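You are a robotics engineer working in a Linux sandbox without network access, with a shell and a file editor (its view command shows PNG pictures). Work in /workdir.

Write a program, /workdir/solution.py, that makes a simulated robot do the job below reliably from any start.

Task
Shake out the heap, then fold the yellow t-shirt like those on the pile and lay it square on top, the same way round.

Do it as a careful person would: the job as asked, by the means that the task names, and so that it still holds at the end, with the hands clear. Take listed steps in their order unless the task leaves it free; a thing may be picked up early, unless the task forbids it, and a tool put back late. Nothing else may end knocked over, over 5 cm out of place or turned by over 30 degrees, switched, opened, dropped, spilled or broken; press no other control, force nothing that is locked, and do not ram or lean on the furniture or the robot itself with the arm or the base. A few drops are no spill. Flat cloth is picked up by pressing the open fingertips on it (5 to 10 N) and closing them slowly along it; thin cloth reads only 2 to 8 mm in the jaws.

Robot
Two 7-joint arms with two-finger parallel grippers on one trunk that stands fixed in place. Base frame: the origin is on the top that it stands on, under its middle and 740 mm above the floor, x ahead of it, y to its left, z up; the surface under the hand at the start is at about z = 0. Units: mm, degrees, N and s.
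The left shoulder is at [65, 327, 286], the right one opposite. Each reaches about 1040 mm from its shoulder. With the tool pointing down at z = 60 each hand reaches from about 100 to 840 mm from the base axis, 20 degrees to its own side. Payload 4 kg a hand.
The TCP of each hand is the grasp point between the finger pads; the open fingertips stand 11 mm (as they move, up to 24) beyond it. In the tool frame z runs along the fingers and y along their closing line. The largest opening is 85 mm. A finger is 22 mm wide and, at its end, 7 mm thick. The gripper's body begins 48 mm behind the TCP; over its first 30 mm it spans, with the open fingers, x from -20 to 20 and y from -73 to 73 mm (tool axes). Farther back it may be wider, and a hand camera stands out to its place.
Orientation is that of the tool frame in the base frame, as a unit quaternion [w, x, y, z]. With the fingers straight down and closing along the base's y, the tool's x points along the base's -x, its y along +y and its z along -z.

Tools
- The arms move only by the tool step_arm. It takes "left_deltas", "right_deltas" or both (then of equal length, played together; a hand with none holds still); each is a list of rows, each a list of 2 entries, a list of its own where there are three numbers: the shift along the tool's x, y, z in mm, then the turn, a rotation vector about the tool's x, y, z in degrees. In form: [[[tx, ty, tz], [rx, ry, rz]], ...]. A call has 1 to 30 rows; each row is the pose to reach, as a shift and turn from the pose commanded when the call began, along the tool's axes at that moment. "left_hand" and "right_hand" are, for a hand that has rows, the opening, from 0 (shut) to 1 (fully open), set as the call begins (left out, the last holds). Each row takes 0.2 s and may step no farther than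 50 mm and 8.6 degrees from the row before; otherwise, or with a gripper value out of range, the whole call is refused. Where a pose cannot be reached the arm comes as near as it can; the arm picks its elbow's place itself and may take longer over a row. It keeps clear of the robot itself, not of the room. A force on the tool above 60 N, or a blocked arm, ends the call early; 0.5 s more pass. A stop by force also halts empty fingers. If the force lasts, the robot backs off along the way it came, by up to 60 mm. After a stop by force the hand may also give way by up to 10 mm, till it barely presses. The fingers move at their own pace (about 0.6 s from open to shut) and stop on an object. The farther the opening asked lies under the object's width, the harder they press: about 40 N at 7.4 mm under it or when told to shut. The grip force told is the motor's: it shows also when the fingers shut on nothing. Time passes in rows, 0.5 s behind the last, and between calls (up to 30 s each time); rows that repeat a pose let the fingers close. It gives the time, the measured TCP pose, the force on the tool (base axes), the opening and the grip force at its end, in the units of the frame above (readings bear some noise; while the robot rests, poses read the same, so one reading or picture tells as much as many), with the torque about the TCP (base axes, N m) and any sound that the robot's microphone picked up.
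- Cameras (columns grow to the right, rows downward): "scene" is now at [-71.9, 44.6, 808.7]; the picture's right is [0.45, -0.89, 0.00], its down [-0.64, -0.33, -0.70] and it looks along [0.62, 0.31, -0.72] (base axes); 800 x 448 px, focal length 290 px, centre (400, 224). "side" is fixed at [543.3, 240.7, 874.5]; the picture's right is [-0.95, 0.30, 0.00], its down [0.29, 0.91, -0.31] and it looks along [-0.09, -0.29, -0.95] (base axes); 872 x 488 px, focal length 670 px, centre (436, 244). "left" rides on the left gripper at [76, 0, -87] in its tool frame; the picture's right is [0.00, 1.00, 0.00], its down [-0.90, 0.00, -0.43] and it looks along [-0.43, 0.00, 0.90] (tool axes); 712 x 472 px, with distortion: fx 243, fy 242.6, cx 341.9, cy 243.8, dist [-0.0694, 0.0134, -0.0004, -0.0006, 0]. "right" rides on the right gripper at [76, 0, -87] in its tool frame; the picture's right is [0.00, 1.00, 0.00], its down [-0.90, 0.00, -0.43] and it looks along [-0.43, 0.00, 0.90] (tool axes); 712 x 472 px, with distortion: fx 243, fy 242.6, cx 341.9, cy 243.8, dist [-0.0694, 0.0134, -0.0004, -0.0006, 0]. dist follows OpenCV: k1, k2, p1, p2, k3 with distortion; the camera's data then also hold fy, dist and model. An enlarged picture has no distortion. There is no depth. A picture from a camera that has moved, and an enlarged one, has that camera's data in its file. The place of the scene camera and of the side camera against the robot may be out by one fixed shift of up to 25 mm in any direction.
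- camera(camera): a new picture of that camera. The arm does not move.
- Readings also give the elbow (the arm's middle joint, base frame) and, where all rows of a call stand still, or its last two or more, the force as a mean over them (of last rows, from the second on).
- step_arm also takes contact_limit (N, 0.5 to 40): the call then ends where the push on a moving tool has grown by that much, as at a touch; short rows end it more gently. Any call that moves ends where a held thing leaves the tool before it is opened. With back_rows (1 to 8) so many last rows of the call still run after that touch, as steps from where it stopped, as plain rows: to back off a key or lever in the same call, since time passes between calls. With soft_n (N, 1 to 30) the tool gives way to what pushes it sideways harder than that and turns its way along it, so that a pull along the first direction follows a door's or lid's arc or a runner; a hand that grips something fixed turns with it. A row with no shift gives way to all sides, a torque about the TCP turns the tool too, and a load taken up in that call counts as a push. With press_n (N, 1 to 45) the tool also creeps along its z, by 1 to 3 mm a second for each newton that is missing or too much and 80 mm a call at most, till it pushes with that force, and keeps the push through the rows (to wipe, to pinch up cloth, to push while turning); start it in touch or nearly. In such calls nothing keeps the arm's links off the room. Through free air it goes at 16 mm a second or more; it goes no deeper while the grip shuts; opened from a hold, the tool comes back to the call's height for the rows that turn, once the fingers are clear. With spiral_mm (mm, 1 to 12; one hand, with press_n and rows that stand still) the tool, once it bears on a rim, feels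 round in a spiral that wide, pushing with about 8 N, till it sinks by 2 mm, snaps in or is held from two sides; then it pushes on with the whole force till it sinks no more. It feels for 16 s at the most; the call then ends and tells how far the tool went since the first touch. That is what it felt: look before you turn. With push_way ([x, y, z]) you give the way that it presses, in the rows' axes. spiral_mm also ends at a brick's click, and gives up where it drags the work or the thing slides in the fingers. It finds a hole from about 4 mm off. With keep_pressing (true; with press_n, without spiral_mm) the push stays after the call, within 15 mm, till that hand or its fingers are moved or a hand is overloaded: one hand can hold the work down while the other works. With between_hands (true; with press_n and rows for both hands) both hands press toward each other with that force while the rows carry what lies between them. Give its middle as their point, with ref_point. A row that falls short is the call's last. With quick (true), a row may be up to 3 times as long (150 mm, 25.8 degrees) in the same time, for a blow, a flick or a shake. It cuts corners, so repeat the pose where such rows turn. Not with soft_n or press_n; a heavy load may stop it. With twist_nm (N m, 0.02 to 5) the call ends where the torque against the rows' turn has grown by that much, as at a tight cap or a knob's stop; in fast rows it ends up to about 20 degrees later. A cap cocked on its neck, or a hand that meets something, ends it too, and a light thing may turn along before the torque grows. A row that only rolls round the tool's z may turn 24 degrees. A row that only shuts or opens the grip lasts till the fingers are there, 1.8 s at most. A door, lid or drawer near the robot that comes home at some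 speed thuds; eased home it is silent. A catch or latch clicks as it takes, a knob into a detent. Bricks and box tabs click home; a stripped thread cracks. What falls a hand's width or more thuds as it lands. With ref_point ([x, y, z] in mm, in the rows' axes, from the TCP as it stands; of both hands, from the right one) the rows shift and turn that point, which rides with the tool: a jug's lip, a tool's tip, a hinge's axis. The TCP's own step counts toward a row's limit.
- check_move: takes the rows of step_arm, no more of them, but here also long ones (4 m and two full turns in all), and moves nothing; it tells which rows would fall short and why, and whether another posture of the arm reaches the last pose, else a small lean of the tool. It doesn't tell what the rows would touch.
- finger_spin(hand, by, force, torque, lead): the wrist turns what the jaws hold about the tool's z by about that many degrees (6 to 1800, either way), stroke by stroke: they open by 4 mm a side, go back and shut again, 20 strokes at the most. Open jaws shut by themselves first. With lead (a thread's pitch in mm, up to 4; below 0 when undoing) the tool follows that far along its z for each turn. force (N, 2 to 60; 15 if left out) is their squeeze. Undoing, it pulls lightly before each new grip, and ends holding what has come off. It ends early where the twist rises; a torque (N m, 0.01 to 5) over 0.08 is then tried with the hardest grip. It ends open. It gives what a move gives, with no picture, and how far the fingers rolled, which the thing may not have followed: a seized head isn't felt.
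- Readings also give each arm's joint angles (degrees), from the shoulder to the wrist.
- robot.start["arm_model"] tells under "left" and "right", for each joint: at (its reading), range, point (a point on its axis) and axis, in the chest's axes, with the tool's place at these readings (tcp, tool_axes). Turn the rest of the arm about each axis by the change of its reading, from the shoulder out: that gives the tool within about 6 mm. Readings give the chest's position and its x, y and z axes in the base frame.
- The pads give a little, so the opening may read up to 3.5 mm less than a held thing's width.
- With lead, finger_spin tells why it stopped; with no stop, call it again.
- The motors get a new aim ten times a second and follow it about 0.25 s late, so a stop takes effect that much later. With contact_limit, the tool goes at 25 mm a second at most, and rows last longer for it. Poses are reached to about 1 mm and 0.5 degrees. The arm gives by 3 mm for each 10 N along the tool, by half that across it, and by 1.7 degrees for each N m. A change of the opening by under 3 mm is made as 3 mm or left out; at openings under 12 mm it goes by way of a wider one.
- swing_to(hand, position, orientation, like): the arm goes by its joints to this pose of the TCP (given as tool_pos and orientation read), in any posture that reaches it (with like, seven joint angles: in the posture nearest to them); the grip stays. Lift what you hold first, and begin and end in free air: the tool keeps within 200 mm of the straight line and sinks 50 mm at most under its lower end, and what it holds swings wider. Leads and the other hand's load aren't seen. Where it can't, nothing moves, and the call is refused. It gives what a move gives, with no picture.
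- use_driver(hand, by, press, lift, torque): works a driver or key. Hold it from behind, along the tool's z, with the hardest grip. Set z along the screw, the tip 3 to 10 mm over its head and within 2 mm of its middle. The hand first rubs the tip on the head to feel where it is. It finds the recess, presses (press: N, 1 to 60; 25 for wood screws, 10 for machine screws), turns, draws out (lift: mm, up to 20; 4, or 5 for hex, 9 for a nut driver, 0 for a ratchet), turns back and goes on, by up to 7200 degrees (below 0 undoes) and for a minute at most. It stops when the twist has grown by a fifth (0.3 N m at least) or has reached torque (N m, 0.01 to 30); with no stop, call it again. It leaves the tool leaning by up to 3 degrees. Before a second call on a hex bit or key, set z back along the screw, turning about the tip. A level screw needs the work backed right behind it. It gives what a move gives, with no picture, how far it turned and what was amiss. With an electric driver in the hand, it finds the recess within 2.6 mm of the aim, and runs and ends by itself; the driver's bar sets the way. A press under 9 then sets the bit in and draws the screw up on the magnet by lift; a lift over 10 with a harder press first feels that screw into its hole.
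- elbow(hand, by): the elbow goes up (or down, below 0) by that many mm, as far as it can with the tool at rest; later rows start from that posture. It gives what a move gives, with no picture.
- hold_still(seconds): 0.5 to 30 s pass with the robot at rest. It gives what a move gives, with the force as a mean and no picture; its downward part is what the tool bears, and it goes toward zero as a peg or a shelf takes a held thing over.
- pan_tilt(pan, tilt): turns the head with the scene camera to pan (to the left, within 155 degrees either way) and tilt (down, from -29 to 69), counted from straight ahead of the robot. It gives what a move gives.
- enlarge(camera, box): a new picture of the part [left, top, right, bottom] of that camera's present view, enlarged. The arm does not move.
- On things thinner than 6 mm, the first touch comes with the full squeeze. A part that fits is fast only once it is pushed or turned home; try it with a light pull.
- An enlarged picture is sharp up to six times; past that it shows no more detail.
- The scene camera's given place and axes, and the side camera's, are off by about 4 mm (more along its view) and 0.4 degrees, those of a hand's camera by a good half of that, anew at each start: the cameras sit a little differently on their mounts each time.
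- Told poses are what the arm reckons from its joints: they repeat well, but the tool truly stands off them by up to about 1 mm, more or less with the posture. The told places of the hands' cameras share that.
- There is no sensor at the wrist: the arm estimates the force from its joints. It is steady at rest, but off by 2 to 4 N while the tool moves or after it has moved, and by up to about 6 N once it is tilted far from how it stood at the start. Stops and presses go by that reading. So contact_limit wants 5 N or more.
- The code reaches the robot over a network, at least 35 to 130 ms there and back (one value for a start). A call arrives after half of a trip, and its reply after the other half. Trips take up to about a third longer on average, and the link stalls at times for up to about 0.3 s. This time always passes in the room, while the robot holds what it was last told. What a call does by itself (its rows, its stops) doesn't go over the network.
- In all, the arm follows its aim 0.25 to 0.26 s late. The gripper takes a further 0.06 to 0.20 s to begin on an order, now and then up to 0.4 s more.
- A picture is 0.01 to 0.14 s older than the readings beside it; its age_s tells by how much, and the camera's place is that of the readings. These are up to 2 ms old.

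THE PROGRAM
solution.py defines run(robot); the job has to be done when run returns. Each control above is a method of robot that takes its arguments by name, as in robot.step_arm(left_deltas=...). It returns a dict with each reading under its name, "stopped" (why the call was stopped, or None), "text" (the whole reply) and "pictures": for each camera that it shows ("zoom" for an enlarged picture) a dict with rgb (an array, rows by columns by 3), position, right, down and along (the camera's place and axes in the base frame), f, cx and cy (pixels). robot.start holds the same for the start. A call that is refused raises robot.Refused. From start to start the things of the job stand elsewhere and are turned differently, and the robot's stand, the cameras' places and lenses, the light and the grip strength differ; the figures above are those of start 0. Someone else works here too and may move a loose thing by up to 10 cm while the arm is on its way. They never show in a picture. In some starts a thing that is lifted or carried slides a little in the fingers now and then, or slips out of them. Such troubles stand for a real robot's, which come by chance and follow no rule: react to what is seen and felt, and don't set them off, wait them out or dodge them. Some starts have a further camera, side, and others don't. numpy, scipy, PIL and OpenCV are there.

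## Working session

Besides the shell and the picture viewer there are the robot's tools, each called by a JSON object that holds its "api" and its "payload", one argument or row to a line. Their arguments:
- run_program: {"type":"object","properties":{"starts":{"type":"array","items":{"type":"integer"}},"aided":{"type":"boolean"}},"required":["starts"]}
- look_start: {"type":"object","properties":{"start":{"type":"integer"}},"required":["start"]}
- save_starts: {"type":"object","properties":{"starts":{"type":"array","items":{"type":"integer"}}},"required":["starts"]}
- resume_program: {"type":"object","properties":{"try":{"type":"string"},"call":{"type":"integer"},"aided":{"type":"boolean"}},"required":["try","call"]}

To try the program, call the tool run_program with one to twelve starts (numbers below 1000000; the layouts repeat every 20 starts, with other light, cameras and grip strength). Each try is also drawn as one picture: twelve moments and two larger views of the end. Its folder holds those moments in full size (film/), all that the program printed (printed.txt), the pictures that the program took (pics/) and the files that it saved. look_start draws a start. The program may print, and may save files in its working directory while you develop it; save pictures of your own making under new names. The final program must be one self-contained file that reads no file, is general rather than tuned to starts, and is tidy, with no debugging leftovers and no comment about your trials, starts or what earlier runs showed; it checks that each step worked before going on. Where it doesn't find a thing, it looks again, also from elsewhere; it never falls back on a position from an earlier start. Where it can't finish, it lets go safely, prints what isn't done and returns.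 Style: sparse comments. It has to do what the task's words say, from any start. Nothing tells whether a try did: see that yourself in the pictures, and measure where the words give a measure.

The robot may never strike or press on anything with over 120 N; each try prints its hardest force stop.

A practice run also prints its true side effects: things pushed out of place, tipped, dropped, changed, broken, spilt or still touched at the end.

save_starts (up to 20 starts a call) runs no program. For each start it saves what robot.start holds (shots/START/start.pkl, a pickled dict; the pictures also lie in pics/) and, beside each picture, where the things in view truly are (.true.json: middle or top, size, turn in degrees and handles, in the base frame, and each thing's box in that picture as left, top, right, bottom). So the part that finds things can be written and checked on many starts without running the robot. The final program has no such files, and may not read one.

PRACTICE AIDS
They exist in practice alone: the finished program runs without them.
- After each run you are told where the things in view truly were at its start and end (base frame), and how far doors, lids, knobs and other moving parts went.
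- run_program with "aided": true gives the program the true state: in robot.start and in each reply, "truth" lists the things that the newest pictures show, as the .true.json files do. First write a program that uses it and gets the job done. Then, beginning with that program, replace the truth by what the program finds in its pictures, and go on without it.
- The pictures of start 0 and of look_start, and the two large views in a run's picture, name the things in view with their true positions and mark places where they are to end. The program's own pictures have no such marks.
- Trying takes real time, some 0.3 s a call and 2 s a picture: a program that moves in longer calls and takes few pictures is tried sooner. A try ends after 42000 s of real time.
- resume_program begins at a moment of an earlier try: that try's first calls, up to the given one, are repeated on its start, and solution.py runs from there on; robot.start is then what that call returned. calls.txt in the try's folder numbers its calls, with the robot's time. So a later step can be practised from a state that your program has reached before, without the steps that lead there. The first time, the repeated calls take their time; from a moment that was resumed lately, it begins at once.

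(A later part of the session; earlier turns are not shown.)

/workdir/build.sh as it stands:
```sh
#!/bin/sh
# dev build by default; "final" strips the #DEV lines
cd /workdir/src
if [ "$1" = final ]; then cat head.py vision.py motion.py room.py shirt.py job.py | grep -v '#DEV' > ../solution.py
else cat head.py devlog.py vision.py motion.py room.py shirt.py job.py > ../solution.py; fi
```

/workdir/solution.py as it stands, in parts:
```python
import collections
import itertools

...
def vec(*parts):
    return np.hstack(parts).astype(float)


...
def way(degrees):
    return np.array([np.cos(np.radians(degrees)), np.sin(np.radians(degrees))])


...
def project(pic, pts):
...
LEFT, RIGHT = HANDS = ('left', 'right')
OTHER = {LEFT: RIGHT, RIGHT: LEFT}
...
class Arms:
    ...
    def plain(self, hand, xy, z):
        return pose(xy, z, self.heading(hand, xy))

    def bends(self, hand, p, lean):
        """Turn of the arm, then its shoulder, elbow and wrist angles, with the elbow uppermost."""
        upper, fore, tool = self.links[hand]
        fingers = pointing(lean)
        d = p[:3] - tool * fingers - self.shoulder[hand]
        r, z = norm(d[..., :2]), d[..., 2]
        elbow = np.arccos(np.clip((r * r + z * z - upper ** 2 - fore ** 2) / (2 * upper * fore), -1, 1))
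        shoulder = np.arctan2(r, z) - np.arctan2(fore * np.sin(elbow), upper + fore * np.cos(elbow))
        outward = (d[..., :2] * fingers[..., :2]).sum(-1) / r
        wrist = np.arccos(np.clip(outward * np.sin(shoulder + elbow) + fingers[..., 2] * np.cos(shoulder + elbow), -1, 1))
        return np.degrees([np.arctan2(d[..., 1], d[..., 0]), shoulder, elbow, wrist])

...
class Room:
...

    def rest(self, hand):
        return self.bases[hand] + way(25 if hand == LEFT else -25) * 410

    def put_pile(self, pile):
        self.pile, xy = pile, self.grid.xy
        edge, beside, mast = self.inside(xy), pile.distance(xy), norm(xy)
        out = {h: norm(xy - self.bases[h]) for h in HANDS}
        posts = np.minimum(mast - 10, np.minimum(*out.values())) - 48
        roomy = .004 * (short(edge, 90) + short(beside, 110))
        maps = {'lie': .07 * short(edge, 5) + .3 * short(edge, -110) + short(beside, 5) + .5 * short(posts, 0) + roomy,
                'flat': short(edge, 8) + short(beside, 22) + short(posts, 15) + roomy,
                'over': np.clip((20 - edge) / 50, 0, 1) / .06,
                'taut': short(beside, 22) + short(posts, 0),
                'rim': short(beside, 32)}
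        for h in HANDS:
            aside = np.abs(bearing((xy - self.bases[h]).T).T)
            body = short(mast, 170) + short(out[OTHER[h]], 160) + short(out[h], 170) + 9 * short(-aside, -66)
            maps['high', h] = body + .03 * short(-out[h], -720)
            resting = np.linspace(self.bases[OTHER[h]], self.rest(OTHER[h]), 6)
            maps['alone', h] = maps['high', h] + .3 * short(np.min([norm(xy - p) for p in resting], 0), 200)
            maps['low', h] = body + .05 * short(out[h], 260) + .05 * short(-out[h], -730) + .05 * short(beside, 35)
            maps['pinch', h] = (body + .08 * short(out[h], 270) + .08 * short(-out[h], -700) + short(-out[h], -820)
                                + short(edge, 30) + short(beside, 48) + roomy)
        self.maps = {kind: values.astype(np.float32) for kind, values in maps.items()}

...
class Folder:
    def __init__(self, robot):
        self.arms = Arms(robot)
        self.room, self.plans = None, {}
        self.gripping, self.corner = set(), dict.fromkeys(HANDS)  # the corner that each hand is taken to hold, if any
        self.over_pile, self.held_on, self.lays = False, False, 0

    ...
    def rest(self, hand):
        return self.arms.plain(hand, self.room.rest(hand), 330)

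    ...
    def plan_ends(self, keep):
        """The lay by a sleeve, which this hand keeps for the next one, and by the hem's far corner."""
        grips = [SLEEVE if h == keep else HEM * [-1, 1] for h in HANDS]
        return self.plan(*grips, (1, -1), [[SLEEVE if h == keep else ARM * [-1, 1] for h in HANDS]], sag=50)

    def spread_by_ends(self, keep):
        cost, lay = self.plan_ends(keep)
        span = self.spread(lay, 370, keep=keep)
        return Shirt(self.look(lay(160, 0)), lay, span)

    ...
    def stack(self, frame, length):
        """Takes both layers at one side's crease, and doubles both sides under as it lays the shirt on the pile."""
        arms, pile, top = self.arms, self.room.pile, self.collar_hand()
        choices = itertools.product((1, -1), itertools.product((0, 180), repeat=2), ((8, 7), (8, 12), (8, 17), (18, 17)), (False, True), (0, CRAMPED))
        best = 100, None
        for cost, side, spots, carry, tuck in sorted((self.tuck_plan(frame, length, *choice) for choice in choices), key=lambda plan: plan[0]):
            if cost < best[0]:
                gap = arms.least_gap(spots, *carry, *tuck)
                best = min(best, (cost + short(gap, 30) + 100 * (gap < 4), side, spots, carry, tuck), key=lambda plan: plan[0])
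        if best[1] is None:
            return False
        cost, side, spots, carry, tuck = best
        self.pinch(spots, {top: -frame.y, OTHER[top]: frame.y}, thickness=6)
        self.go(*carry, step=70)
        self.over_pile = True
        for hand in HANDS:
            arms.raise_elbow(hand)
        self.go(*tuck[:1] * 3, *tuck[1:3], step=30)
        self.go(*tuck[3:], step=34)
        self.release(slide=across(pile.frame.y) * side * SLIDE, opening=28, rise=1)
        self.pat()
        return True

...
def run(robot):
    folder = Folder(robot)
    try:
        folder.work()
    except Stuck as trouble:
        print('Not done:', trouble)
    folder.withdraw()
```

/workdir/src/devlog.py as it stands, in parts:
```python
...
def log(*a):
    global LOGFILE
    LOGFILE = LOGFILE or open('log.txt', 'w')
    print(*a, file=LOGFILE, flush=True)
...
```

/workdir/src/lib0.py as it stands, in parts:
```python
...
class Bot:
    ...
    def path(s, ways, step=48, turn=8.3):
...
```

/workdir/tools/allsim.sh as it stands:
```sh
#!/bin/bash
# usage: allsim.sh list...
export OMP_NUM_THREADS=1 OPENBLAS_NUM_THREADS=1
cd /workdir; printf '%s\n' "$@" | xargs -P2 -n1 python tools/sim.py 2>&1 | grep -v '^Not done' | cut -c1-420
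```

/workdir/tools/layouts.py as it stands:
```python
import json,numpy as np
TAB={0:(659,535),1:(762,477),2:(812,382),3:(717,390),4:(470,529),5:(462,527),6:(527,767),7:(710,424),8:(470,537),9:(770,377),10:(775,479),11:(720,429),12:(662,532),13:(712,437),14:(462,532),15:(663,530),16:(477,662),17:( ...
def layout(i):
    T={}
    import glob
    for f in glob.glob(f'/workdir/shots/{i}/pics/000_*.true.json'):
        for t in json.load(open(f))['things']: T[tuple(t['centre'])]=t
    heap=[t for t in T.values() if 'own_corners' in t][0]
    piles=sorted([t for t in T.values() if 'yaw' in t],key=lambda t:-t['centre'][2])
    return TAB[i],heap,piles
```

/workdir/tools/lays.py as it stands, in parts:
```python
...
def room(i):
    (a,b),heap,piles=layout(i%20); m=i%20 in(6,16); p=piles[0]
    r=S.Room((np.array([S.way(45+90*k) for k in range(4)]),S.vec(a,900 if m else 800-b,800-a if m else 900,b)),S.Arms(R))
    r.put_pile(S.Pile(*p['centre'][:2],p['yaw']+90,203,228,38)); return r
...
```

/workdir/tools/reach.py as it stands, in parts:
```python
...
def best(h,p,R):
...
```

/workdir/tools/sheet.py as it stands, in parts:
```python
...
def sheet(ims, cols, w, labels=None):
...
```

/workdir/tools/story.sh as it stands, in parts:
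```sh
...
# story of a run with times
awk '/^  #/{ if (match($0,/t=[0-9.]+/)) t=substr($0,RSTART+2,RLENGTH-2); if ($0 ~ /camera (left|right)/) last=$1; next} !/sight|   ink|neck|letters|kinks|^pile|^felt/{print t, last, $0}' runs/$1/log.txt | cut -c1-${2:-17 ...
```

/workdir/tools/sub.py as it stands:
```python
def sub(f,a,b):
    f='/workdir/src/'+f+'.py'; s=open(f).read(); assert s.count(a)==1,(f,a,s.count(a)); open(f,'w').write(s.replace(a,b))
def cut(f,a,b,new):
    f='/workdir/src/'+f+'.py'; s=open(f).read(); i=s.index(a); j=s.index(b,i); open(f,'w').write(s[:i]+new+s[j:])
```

```bash
cd /workdir && cp /tmp/m3/log.txt /tmp/m3_before.txt; python - <<'E'
import sys; sys.path.insert(0,'tools')
from sub import *
sub('head','import collections\n','''"""Shakes a t-shirt out of its heap, folds it and lays it on the pile.

The shirt is drawn out from end to end until both hands have a corner, then shaken and laid out face up.
Lifted by the waist, it falls in half; lifted again along one side, it is laid on the pile so that both sides double under.
"""
import collections
''')
sub('room','''    def rest(self, hand):
        return self.bases[hand] + way(25 if hand == LEFT else -25) * 410

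''','')
sub('room','self.rest(OTHER[h]), 6)','self.arms.rest(OTHER[h])[:2], 6)')
sub('motion','''    def bends(self''','''    def rest(self, hand):
        return self.plain(hand, self.shoulder[hand][:2] + way(25 if hand == LEFT else -25) * 410, 330)

    def bends(self''')
sub('job','''    def rest(self, hand):
        return self.arms.plain(hand, self.room.rest(hand), 330)

''','')
sub('job','''        self.room, self.plans = None, {}
''','''        self.rest, self.room, self.plans = self.arms.rest, None, {}
''')
sub('job',"cost, lay = self.plan_ends(keep)\n        log('plan ends', keep, round(cost, 1)","_, lay = self.plan_ends(keep)\n        log('plan ends', keep, round(self.plan_ends(keep)[0], 1)")
sub('job',"cost, side, spots, carry, tuck = best\n        log('   stack', round(cost, 1)","_, side, spots, carry, tuck = best\n        log('   stack', round(best[0], 1)")
sub('job',"except Stuck as trouble:","except (Stuck, robot.Refused) as trouble:")
E
./build.sh && tools/allsim.sh 3 13 | cut -c1-200; diff <(sed -E 's/t=[0-9.]+//' /tmp/m3_before.txt) <(sed -E 's/t=[0-9.]+//' /tmp/m3/log.txt) | wc -l; ./build.sh final && rm -rf old/src_023 && cp -r src old/src_023 && cp solution.py old/final_023.py; sed -n 1,40p tools/sim.py; python -c "import solution; print('ok')"; grep -n "DEV\|[^.]log(" solution.py
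```

```text
13 DONE t 203 cpu 20 gap 59 sw 58 [] []
3 DONE t 203 cpu 20 gap 42 sw 58 [] []
0
"Kinematic robot + geometric cloth + renderer: for logic and reach tests only."
import sys,numpy as np,cv2,inspect; sys.path[:0]=['/workdir','/workdir/tools']
import solution as S
from mock import Mock,Refused,Rot
from layouts import layout
class Sim(Mock):
    def __init__(s,i,slips=()):
        super().__init__(i%20); s.rng=np.random.default_rng(i); s.slips=list(slips); s.start.pop('truth'); s.start['pictures'].pop('side',None)
        (a,b),heap,piles=layout(i%20); m=i%20 in(6,16)
        s.N=np.array([S.way(45+90*k) for k in range(4)]); s.o=S.vec(a,900 if m else 800-b,800-a if m else 900,b)
        p=piles[0]; s.pile=S.Pile(*p['centre'][:2],p['yaw']+90,202,230,36); s.top=41
        r=11.; gx,gy=np.meshgrid(np.arange(-26,26),np.arange(0,44)); cells=[(x,y) for x,y in zip(gx.ravel(),gy.ravel()) if cv2.pointPolygonTest(S.OUTLINE.astype(np.float32),(float((x+.5)*r),float((y+.5)*r)),False)>0]
        idx={}; s.Q=np.array([[idx.setdefault((x+i_,y+j),len(idx)) for i_,j in((0,0),(1,0),(1,1),(0,1))] for x,y in cells])
        s.M=np.array(list(idx),float)*r; c=s.M[s.Q].mean(1); s.ink=(np.abs(c[:,0])<33)&(c[:,1]>275)&(c[:,1]<345)&(np.arange(len(c))%2==0)|(np.abs(c[:,0])<55)&(np.abs(c[:,1]-260)<5)
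        ang=s.rng.uniform(0,6.3); R=np.array([[np.cos(ang),np.sin(ang)],[-np.sin(ang),np.cos(ang)]]); P=(s.M-s.rng.uniform((-100,120),(100,350)))@R
        tri=lambda v,w:np.abs((v+w)%(4*w)-2*w)-w
        Z=tri(P,95); Z*=(np.abs(Z).max(1)/(S.norm(Z)+1e-6)*(.85+.25*np.sin(3*np.arctan2(Z[:,1],Z[:,0]))))[:,None]; s.X=np.c_[Z+heap['centre'][:2],np.full(len(P),30.)]; s.layer=s.rng.random(len(P)); s.held={}; s.heap=True; s.film=[]; s.chain=None; s.face=1; s.packet=False; s.done=False
        s.base={c:s.start['pictures'][c] for c in('scene','left','right')}; s.rays={}; s.mingap=999; s.maxsw=0
    def tipframe(s,h):
        p,R,_,_=s.A[h].fk(s.q[h]); return p+R[:,2]*24,R
    def cloth(s):
        if not s.held or s.packet: return
        hs=[h for h in S.HANDS if h in s.held]; t=np.array([s.tipframe(h)[0] for h in hs]); m=np.array([s.held[h] for h in hs]); head=t.mean(0)
        if s.chain is None:
            if t[:,2].min()<115: return
            if len(hs)==1:
                d=s.M-m[0]; s.r=S.norm(d); tail=s.r.argmax()
                if abs(m[0,0])>200 and s.rng.random()<.25: tail=S.norm(s.M-(-np.sign(m[0,0])*275,371)).argmin()
                s.r=np.minimum(s.r,s.r[tail]-.3*S.norm(s.M-s.M[tail])).clip(0); b=d@S.across(S.unit(d[tail])); s.lat=55*np.sin(b/90)*np.minimum(1,(s.r[tail]+20-s.r)/110)*np.minimum(1,s.r/150+.1); s.flap=np.ones(len(d)); s.r*=.97
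            else:
                hung=S.hanging(*m); x,y=hung.local(s.M).T; s.r=np.abs(x)-19; s.lat=y; s.flap=np.sign(x+1e-6); s.sense=hung.sense
            away=S.unit((s.X[s.r.argmax()]-head)[:2]); s.chain=head+np.arange(0,s.r.max()+20,10)[:,None]*S.vec(away,0)
        C=s.chain; old=C[0].copy()
        for k in np.linspace(0,1,8)[1:]:
            C[0]=old+(head-old)*k
            for j in range(1,len(C)):
                z=max(C[j-1,2]-10,2); h=np.sqrt(max(100-(C[j-1,2]-z)**2,0)); v=C[j,:2]-C[j-1,:2]
                if S.norm(v)<1e-3: v=(old-head)[:2]+1e-6
                if len(hs)==2: n=S.across(S.unit((t[0]-t[1])[:2])); v=n*(np.sign(v@n) or 1)
                C[j]=S.vec(C[j-1,:2]+S.unit(v)*h,z)
ok
```

{"api": "run_program", "payload": {
  "starts": [403,404,405,406]
}}

```text
start 403: the program ran to its end; ended at 535 s after 268 calls; force stops 0; side effects: none; picture: runs/023_start403/film.png
truly, at the start (base frame, mm): yellow t-shirt middle [537.0, 203.0, 35.0], its own corners (two of the hem, then the upper outer ends) [[590.0, 264.0, 2.0], [558.0, 193.0, 1.0], [449.0, 251.0, 1.0], [632.0, 206.0, 3.0]], the middle of its top edge [439.0, 162.0, 2.0], 17% lying open; folded yellow t-shirt middle [267.0, 421.0, 31.0], turned 27.0 degrees; folded yellow t-shirt middle [267.0, 422.0, 10.0], turned 25.0 degrees
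truly, at the end (base frame, mm): yellow t-shirt middle [271.0, 413.0, 52.0], its own corners (two of the hem, then the upper outer ends) [[184.0, 515.0, 42.0], [235.0, 526.0, 43.0], [210.0, 421.0, 42.0], [297.0, 428.0, 53.0]], the middle of its top edge [229.0, 518.0, 53.0], 29% lying open; folded yellow t-shirt middle [267.0, 421.0, 31.0], turned 27.0 degrees; folded yellow t-shirt middle [267.0, 422.0, 10.0], turned 25.0 degrees

start 404: the program ran to its end; ended at 542 s after 274 calls; force stops 0; side effects: none; picture: runs/023_start404/film.png
truly, at the start (base frame, mm): yellow t-shirt middle [469.0, -51.0, 35.0], its own corners (two of the hem, then the upper outer ends) [[503.0, 22.0, 2.0], [491.0, -56.0, 1.0], [371.0, -30.0, 1.0], [559.0, -22.0, 3.0]], the middle of its top edge [386.0, -118.0, 2.0], 18% lying open; folded yellow t-shirt middle [188.0, 134.0, 31.0], turned 18.0 degrees; folded yellow t-shirt middle [183.0, 131.0, 10.0], turned 16.0 degrees
truly, at the end (base frame, mm): yellow t-shirt middle [175.0, 130.0, 52.0], its own corners (two of the hem, then the upper outer ends) [[121.0, 232.0, 43.0], [170.0, 242.0, 43.0], [156.0, 133.0, 47.0], [198.0, 177.0, 42.0]], the middle of its top edge [147.0, 253.0, 51.0], 29% lying open

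start 405: the program ran to its end; ended at 240 s after 120 calls; force stops 0; side effects: none; picture: runs/023_start405/film.png
truly, at the start (base frame, mm): yellow t-shirt middle [412.0, -22.0, 35.0], its own corners (two of the hem, then the upper outer ends) [[466.0, 37.0, 2.0], [432.0, -33.0, 1.0], [325.0, 28.0, 1.0], [506.0, -22.0, 3.0]], the middle of its top edge [312.0, -60.0, 2.0], 17% lying open; folded yellow t-shirt middle [219.0, 154.0, 31.0], turned 39.0 degrees; folded yellow t-shirt middle [222.0, 157.0, 10.0], turned 38.0 degrees
truly, at the end (base frame, mm): yellow t-shirt middle [227.0, 146.0, 52.0], its own corners (two of the hem, then the upper outer ends) [[132.0, 205.0, 43.0], [181.0, 250.0, 43.0], [194.0, 144.0, 51.0], [227.0, 175.0, 45.0]], the middle of its top edge [156.0, 250.0, 44.0], 30% lying open

start 406: the program ran to its end; ended at 428 s after 221 calls; force stops 0; side effects: none; picture: runs/023_start406/film.png
truly, at the start (base frame, mm): yellow t-shirt middle [393.0, -457.0, 35.0], its own corners (two of the hem, then the upper outer ends) [[448.0, -517.0, 2.0], [380.0, -477.0, 1.0], [450.0, -375.0, 1.0], [385.0, -552.0, 3.0]], the middle of its top edge [363.0, -355.0, 2.0], 17% lying open; folded yellow t-shirt middle [583.0, -187.0, 31.0], turned -35.0 degrees; folded yellow t-shirt middle [580.0, -180.0, 10.0], turned -36.0 degrees
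truly, at the end (base frame, mm): yellow t-shirt middle [582.0, -203.0, 52.0], its own corners (two of the hem, then the upper outer ends) [[650.0, -122.0, 43.0], [656.0, -151.0, 45.0], [573.0, -174.0, 60.0], [625.0, -226.0, 46.0]], the middle of its top edge [648.0, -105.0, 50.0], 28% lying open
```

```bash
cd /workdir; cmp solution.py old/final_023.py && echo same; for d in runs/023*; do echo $d $(stat -c %y $d | cut -c12-19) "printed: $(cat $d/printed.txt)"; done
cat > tools/final2.py <<'E'
"final2.py out run:x,y ...: the last two pictures of each run, cropped round the pile"
import sys,glob,cv2,numpy as np; sys.path[:0]=['/workdir','/workdir/tools']
import solution as S; from tops import pic; from sheet import sheet
ims=[];lab=[]
for a in sys.argv[2:]:
    a,xy=a.split(':'); c=S.vec(*map(float,xy.split(',')),55)
    for f in sorted(glob.glob(f'/workdir/runs/{a}/pics/*.png'))[-2:]:
        p=pic(a,f.split('/')[-1][:3]); u,v=S.project(p,c); r=190*p['f']/((c-p['position'])@p['along']); k=200/r
        ims.append(cv2.warpAffine(p['rgb'][...,::-1],np.array([[k,0,200-k*u],[0,k,190-k*v]]),(400,380),flags=cv2.INTER_CUBIC)); lab.append(a[9:]+' '+p['name'])
cv2.imwrite(sys.argv[1],sheet(ims,4,400,lab))
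E
python tools/final2.py /tmp/s.png 023_start403:267,421 023_start404:188,134 023_start405:219,154 023_start406:583,-187
```

```text
same
runs/023_start403 10:19:05 printed: 
runs/023_start404 10:31:08 printed: 
runs/023_start405 09:16:21 printed: 
runs/023_start406 09:51:36 printed: 
```

View /tmp/s.png

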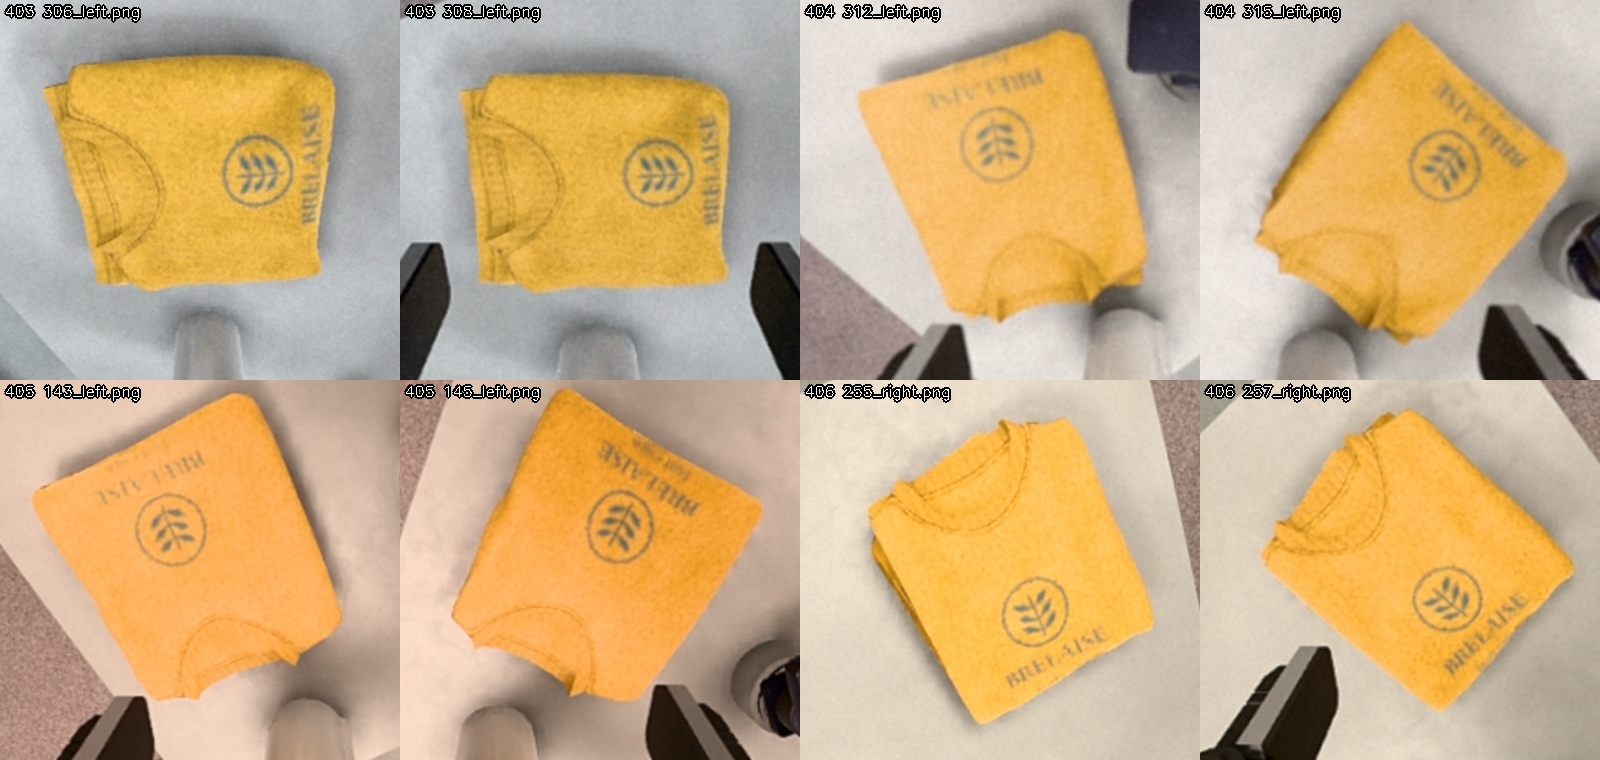

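{"api": "run_program", "payload": {
  "starts": [407,408,409,410,411,412]
}}

```text
start 407: the program ran to its end; ended at 255 s after 124 calls; force stops 0; side effects: none; picture: runs/024_start407/film.png
truly, at the start (base frame, mm): yellow t-shirt middle [527.0, 269.0, 35.0], its own corners (two of the hem, then the upper outer ends) [[580.0, 330.0, 2.0], [548.0, 258.0, 1.0], [439.0, 315.0, 1.0], [622.0, 272.0, 3.0]], the middle of its top edge [430.0, 227.0, 2.0], 17% lying open; folded yellow t-shirt middle [282.0, 391.0, 31.0], turned 37.0 degrees; folded yellow t-shirt middle [286.0, 395.0, 10.0], turned 35.0 degrees
truly, at the end (base frame, mm): yellow t-shirt middle [282.0, 392.0, 52.0], its own corners (two of the hem, then the upper outer ends) [[199.0, 469.0, 43.0], [241.0, 513.0, 42.0], [246.0, 399.0, 42.0], [287.0, 429.0, 55.0]], the middle of its top edge [205.0, 490.0, 53.0], 30% lying open; folded yellow t-shirt middle [282.0, 391.0, 31.0], turned 37.0 degrees; folded yellow t-shirt middle [286.0, 395.0, 10.0], turned 35.0 degrees

start 408: the program ran to its end; ended at 277 s after 133 calls; force stops 0; side effects: none; picture: runs/024_start408/film.png
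truly, at the start (base frame, mm): yellow t-shirt middle [480.0, -55.0, 35.0], its own corners (two of the hem, then the upper outer ends) [[528.0, 10.0, 2.0], [502.0, -64.0, 1.0], [389.0, -15.0, 1.0], [575.0, -45.0, 3.0]], the middle of its top edge [386.0, -104.0, 2.0], 17% lying open; folded yellow t-shirt middle [214.0, 202.0, 31.0], turned 47.0 degrees; folded yellow t-shirt middle [211.0, 201.0, 10.0], turned 46.0 degrees
truly, at the end (base frame, mm): yellow t-shirt middle [220.0, 196.0, 52.0], its own corners (two of the hem, then the upper outer ends) [[177.0, 260.0, 43.0], [200.0, 316.0, 47.0], [192.0, 189.0, 51.0], [217.0, 260.0, 44.0]], the middle of its top edge [132.0, 295.0, 47.0], 30% lying open

start 409: the program ran to its end; ended at 598 s after 299 calls; force stops 0; side effects: none; picture: runs/024_start409/film.png
truly, at the start (base frame, mm): yellow t-shirt middle [518.0, 326.0, 35.0], its own corners (two of the hem, then the upper outer ends) [[581.0, 378.0, 2.0], [537.0, 313.0, 1.0], [440.0, 389.0, 1.0], [613.0, 314.0, 3.0]], the middle of its top edge [415.0, 303.0, 2.0], 17% lying open; folded yellow t-shirt middle [315.0, 524.0, 31.0], turned 40.0 degrees; folded yellow t-shirt middle [317.0, 527.0, 10.0], turned 39.0 degrees
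truly, at the end (base frame, mm): yellow t-shirt middle [318.0, 516.0, 52.0], its own corners (two of the hem, then the upper outer ends) [[232.0, 605.0, 43.0], [292.0, 629.0, 43.0], [293.0, 506.0, 42.0], [320.0, 575.0, 46.0]], the middle of its top edge [249.0, 614.0, 54.0], 28% lying open; folded yellow t-shirt middle [315.0, 524.0, 31.0], turned 40.0 degrees; folded yellow t-shirt middle [317.0, 527.0, 10.0], turned 39.0 degrees

start 410: the program ran to its end; ended at 254 s after 126 calls; force stops 0; side effects: none; picture: runs/024_start410/film.png
truly, at the start (base frame, mm): yellow t-shirt middle [660.0, 170.0, 35.0], its own corners (two of the hem, then the upper outer ends) [[718.0, 226.0, 2.0], [679.0, 158.0, 1.0], [576.0, 225.0, 1.0], [754.0, 165.0, 3.0]], the middle of its top edge [558.0, 138.0, 2.0], 17% lying open; folded yellow t-shirt middle [364.0, 379.0, 31.0], turned 21.0 degrees; folded yellow t-shirt middle [361.0, 377.0, 10.0], turned 20.0 degrees
truly, at the end (base frame, mm): yellow t-shirt middle [365.0, 378.0, 52.0], its own corners (two of the hem, then the upper outer ends) [[300.0, 469.0, 43.0], [349.0, 489.0, 43.0], [313.0, 382.0, 42.0], [381.0, 423.0, 54.0]], the middle of its top edge [328.0, 507.0, 58.0], 29% lying open; folded yellow t-shirt middle [364.0, 380.0, 31.0], turned 21.0 degrees; folded yellow t-shirt middle [361.0, 378.0, 10.0], turned 20.0 degrees

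start 411: the program ran to its end; ended at 239 s after 122 calls; force stops 0; side effects: none; picture: runs/024_start411/film.png
truly, at the start (base frame, mm): yellow t-shirt middle [532.0, 274.0, 35.0], its own corners (two of the hem, then the upper outer ends) [[599.0, 319.0, 2.0], [550.0, 258.0, 1.0], [459.0, 342.0, 1.0], [625.0, 253.0, 3.0]], the middle of its top edge [427.0, 259.0, 2.0], 17% lying open; folded yellow t-shirt middle [283.0, 461.0, 31.0], turned 24.0 degrees; folded yellow t-shirt middle [281.0, 460.0, 10.0], turned 22.0 degrees
truly, at the end (base frame, mm): yellow t-shirt middle [285.0, 455.0, 52.0], its own corners (two of the hem, then the upper outer ends) [[199.0, 548.0, 43.0], [265.0, 568.0, 43.0], [241.0, 473.0, 42.0], [292.0, 478.0, 60.0]], the middle of its top edge [237.0, 571.0, 57.0], 29% lying open; folded yellow t-shirt middle [283.0, 461.0, 31.0], turned 24.0 degrees; folded yellow t-shirt middle [281.0, 460.0, 10.0], turned 22.0 degrees

start 412: the program ran to its end; ended at 246 s after 124 calls; force stops 0; side effects: none; picture: runs/024_start412/film.png
truly, at the start (base frame, mm): yellow t-shirt middle [566.0, 163.0, 35.0], its own corners (two of the hem, then the upper outer ends) [[623.0, 221.0, 2.0], [586.0, 152.0, 1.0], [481.0, 217.0, 1.0], [661.0, 160.0, 3.0]], the middle of its top edge [466.0, 129.0, 2.0], 17% lying open; folded yellow t-shirt middle [331.0, 280.0, 31.0], turned 25.0 degrees; folded yellow t-shirt middle [330.0, 279.0, 10.0], turned 23.0 degrees
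truly, at the end (base frame, mm): yellow t-shirt middle [355.0, 250.0, 55.0], its own corners (two of the hem, then the upper outer ends) [[408.0, 219.0, 51.0], [310.0, 287.0, 55.0], [288.0, 244.0, 42.0], [332.0, 311.0, 55.0]], the middle of its top edge [318.0, 400.0, 43.0], 30% lying open; folded yellow t-shirt middle [331.0, 280.0, 31.0], turned 25.0 degrees; folded yellow t-shirt middle [330.0, 279.0, 10.0], turned 23.0 degrees
```

```bash
cd /workdir; for d in runs/024*; do echo $d $(stat -c %y $d | cut -c12-19) "printed: $(cat $d/printed.txt)"; done
python tools/final2.py /tmp/s.png 024_start407:282,391 024_start408:214,202 024_start409:315,524 024_start410:364,379 024_start411:283,461 024_start412:331,280
```

```text
runs/024_start407 14:13:14 printed: 
runs/024_start408 14:19:06 printed: 
runs/024_start409 15:24:27 printed: 
runs/024_start410 14:16:08 printed: 
runs/024_start411 14:10:45 printed: 
runs/024_start412 14:12:21 printed: 
```

View /tmp/s.png

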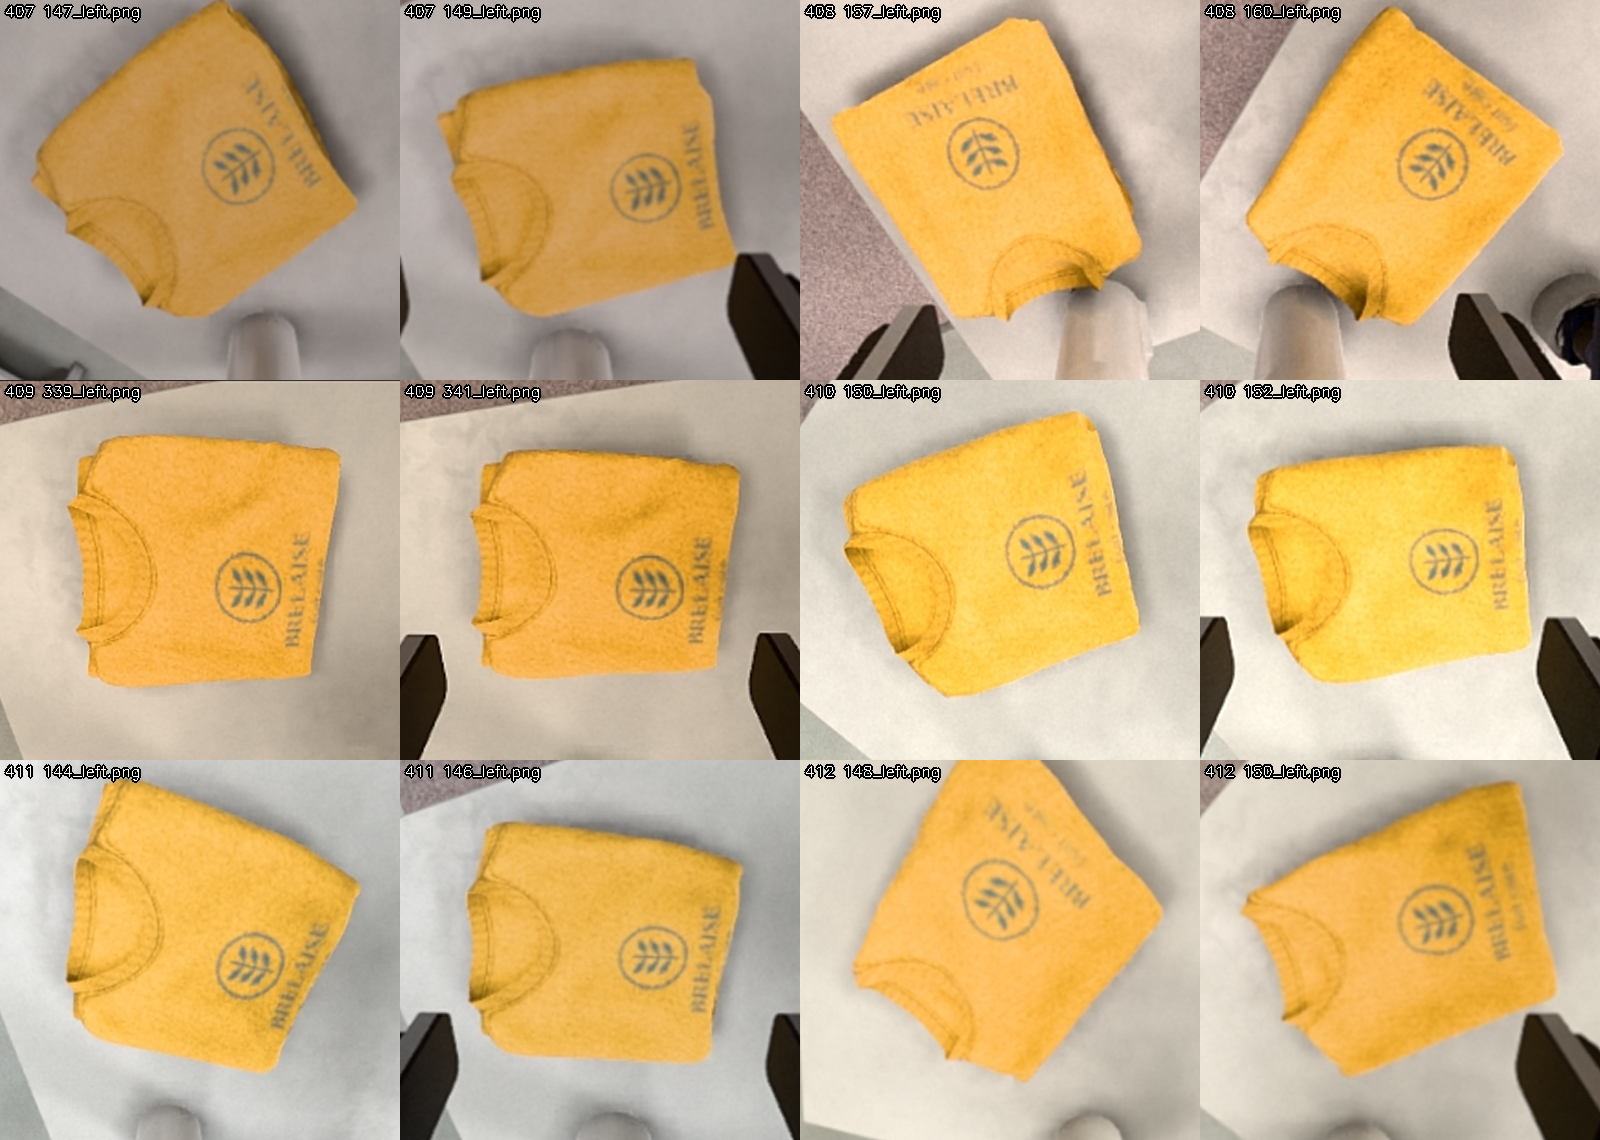

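View /workdir/runs/024_start412/film.png

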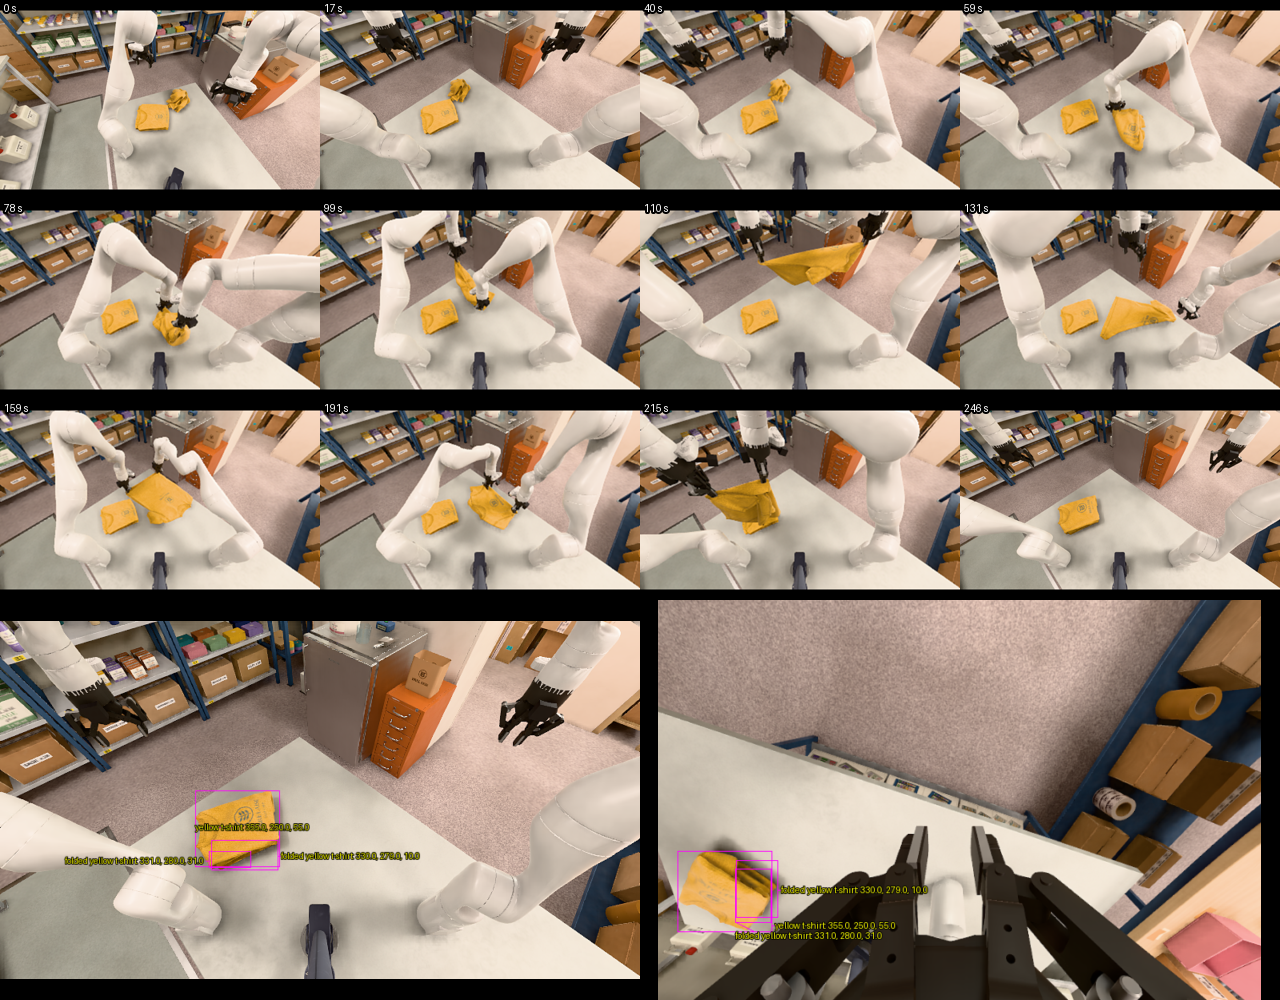

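```bash
cd /workdir; cmp solution.py old/final_023.py && echo same; wc -l solution.py; ls runs | tail -14; for d in runs/02[34]_start4*; do echo "== $d: $(wc -l < $d/calls.txt) calls; printed: $(wc -c < $d/printed.txt) bytes"; done; ls runs/024_start412; head -20 runs/024_start412/calls.txt
```

```text
same
1557 solution.py
022_start377
022_start379
022_start382
022_start399
023_start403
023_start404
023_start405
023_start406
024_start407
024_start408
024_start409
024_start410
024_start411
024_start412
== runs/023_start403: 268 calls; printed: 0 bytes
== runs/023_start404: 274 calls; printed: 0 bytes
== runs/023_start405: 120 calls; printed: 0 bytes
== runs/023_start406: 221 calls; printed: 0 bytes
== runs/024_start407: 124 calls; printed: 0 bytes
== runs/024_start408: 133 calls; printed: 0 bytes
== runs/024_start409: 299 calls; printed: 0 bytes
== runs/024_start410: 126 calls; printed: 0 bytes
== runs/024_start411: 122 calls; printed: 0 bytes
== runs/024_start412: 124 calls; printed: 0 bytes
calls.txt
film
film.png
pics
printed.txt
solution.py
1 8.2 s swing_to
2 15.8 s swing_to
3 17.2 s pan_tilt
4 17.3 s camera
5 19.0 s step_arm
6 19.1 s camera
7 19.2 s camera
8 20.8 s step_arm
9 20.9 s camera
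10 20.9 s camera
11 32.8 s step_arm
12 34.8 s step_arm
13 36.5 s step_arm
14 39.7 s step_arm
15 39.8 s camera
16 41.0 s step_arm
17 42.3 s step_arm
18 44.0 s step_arm
19 44.9 s step_arm
20 48.3 s step_arm
```

```bash
cd /workdir; grep -n "^def \|^class \|^    def " solution.py; ls src; sed -n '/^def run/,$p' solution.py
```

```text
17:def vec(*parts):
21:def norm(v):
25:def unit(v):
29:def way(degrees):
33:def bearing(v):
37:def across(v):
41:def wrap(degrees, span=360.0):
47:def project(pic, pts):
62:def sample(pic, pts, image=None):
71:class Grid:
74:    def __init__(self, centre, half, res, heading=0.0):
81:    def place(self, cell):
84:    def cell(self, xy):
87:    def at(self, z):
90:    def fill(self, polygon):
95:def disc(radius):
100:def morph(mask, op, radius):
104:def hsv(rgb):
108:def yellow(rgb):
113:def on_hand(pic):
117:def covered(pic):
130:def look_down(pic, grid, z):
137:def find_table(pics):
159:    def outline(heading):
169:    def first_edge(heading, offsets, k):
206:def pose(xy, z, yaw, lean=(0, 0)):
211:def at_height(p, z):
215:def pointing(lean):
220:def leaning(fingers):
224:def orientation(p):
228:def pose_of(tip, turn, near):
235:class Arms:
236:    def __init__(self, robot):
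247:    def turn(self, hand):
250:    def tip(self, hand):
253:    def width(self, hand):
256:    def force(self, hand):
259:    def swivel(self, hand):
262:    def at(self, hand, xy=None, z=None, yaw=None):
267:    def heading(self, hand, p):
270:    def plain(self, hand, xy, z):
273:    def rest(self, hand):
276:    def bends(self, hand, p, lean):
288:    def reaches(self, hand, p, lean):
292:    def reaching_lean(self, hand, p, along, limit):
299:    def reachable(self, hand, p):
306:    def rolled(self, hand, p, line):
312:    def balls(self, hand, p):
322:    def gap(self, poses):
327:    def from_mast(self, hand, p):
331:    def least_gap(self, *ways):
341:    def swing(self, hand, p):
350:    def raise_elbow(self, hand, play=22):
355:    def settle(self, hand, play):
365:    def aimed(self, hand):
371:    def rows(self, ways, step, twist):
397:    def deltas(self, rows):
405:    def move(self, *ways, step=46, grip=None, **options):
422:    def viewpoint(self, hand, target, z=400, beside=None):
434:    def picture(self, camera):
443:class Frame:
446:    def __init__(self, origin, x, y):
450:    def __call__(self, x, y):
453:    def place(self, xy):
456:    def local(self, xy):
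460:class Pile:
463:    def __init__(self, x, y, heading, width, length, height):
468:    def distance(self, xy):
472:    def sight_gap(self, eye, xy, z=0.0):
478:def solid(mask, radius):
482:def ink(rgb, cloth, res):
491:def find_pile(pics, inside, old=None):
511:def fit_pile(pics, guess):
527:    def printed(z):
531:    def agreement(z):
535:    def misfit(p):
548:def ridge_area(pic, pile, z):
559:def short(value, wanted):
563:def crossing(line):
568:class Room:
571:    def __init__(self, table, arms):
578:    def inside(self, xy):
581:    def put_pile(self, pile):
603:    def cost(self, kind, xy):
607:    def crowding(self, left, right):
613:    def place(self, spots, pairs, senses):
635:    def floor(self, xy):
659:class Lost(Exception):
663:class Shape:
666:    def __init__(self, polygon):
673:    def outside(self, xy):
676:    def match(self, rim, flaps, hinge):
697:class Sight:
700:    def __init__(self, pics, room, centre, z, half=440):
723:    def read(self, image, xy):
727:    def traced(self, line, slack=9):
731:    def crossed(self, line, slack=14):
735:    def end(self, tip):
742:    def print_near(self, xy):
747:    def lettering(self, frame):
754:    def neckline(self, frame, near):
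764:def hanging(left, right):
771:def single(hung, point, from_crease=45, from_flap=15):
777:class Shirt:
780:    def __init__(self, sight, lay, span, meant=None):
815:    def trails(self, point):
818:    def flap(self, point):
821:    def edge_near(self, point, radius=50):
824:    def face_up(self, expected=None):
834:    def holds(self, held):
852:    def waist(self):
872:class Halved:
875:    def __init__(self, sight, lay):
890:    def edge(self, y, half):
893:    def neat(self):
917:class Stuck(Exception):
921:def middle(poses):
925:def apart(poses):
929:def abreast(poses, centre, z, span, turn=0.0):
935:class Folder:
936:    def __init__(self, robot):
944:    def survey(self):
962:    def feel_pile(self):
972:    def note_pile(self, pile):
976:    def view(self, centre, aside=130):
992:    def look(self, centre, z=3):
998:    def watch_pile(self, pics):
1008:    def view_pile(self):
1019:    def measure_pile(self):
1029:    def nearest_hand(self, xy):
1032:    def go(self, *ways, **options):
1050:    def wrist(self, hand, yaws, xy, turn=0.0, later=None):
1058:    def stance(self, hand, xy, yaws, turn=0.0, later=None, lean=(0, 0)):
1069:    def pinch(self, spots, inward, thickness=3.0, opening=OPENING):
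1098:    def release(self, hands=HANDS, slide=0, opening=36, rise=3):
1108:    def drop(self, hand):
1112:    def span(self):
1115:    def pair(self, centre, z, span, turn=0.0):
1118:    def carry(self, centre, z, span, line):
1129:    def take_heap(self, xy):
1150:    def take_corner(self, corners):
1159:    def take_middle(self, sight, centre, crease=vec(1, 0)):
1169:    def take_anywhere(self):
1185:    def take_tail(self):
1223:    def stretch(self, z):
1228:    def shake(self, z, span, size):
1233:    def spread(self, lay, depth, span=None, shake=45, keep=None):
1249:    def plan(self, left, right, senses, then, sag=0):
1272:    def plan_ends(self, keep):
1277:    def spread_by_ends(self, keep):
1282:    def reach_cost(self, left, right):
1285:    def holds(self, shirt):
1288:    def let_go(self, lay):
1292:    def take_pair(self, left, right, lay):
1307:    def best_pair(self, shirt, face_up):
1331:    def collar_hand(self):
1334:    def crease(self, frame, side, x, shift=0.0):
1339:    def tuck_cost(self, side, far=TUCK[2, 0] + CRAMPED):
1344:    def halve(self, shirt):
1364:    def tuck_plan(self, frame, length, side, facings, splays, roll, cramped):
1392:    def stack(self, frame, length):
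1415:    def pat(self):
1427:    def stacked(self):
1445:    def shake_out(self):
1456:    def take_anew(self, shirt):
1470:    def advance(self, shirt, face_up):
1498:    def vary(self):
1502:    def recover(self):
1518:    def work(self):
1540:    def withdraw(self):
1551:def run(robot):
devlog.py
e2.py
e3.py
e4.py
expbase.py
head.py
job.py
lib0.py
motion.py
room.py
shirt.py
vision.py
xh.py
xh2.py
xk.py
xq.py
xt.py
def run(robot):
    folder = Folder(robot)
    try:
        folder.work()
    except (Stuck, robot.Refused) as trouble:
        print('Not done:', trouble)
    folder.withdraw()
```

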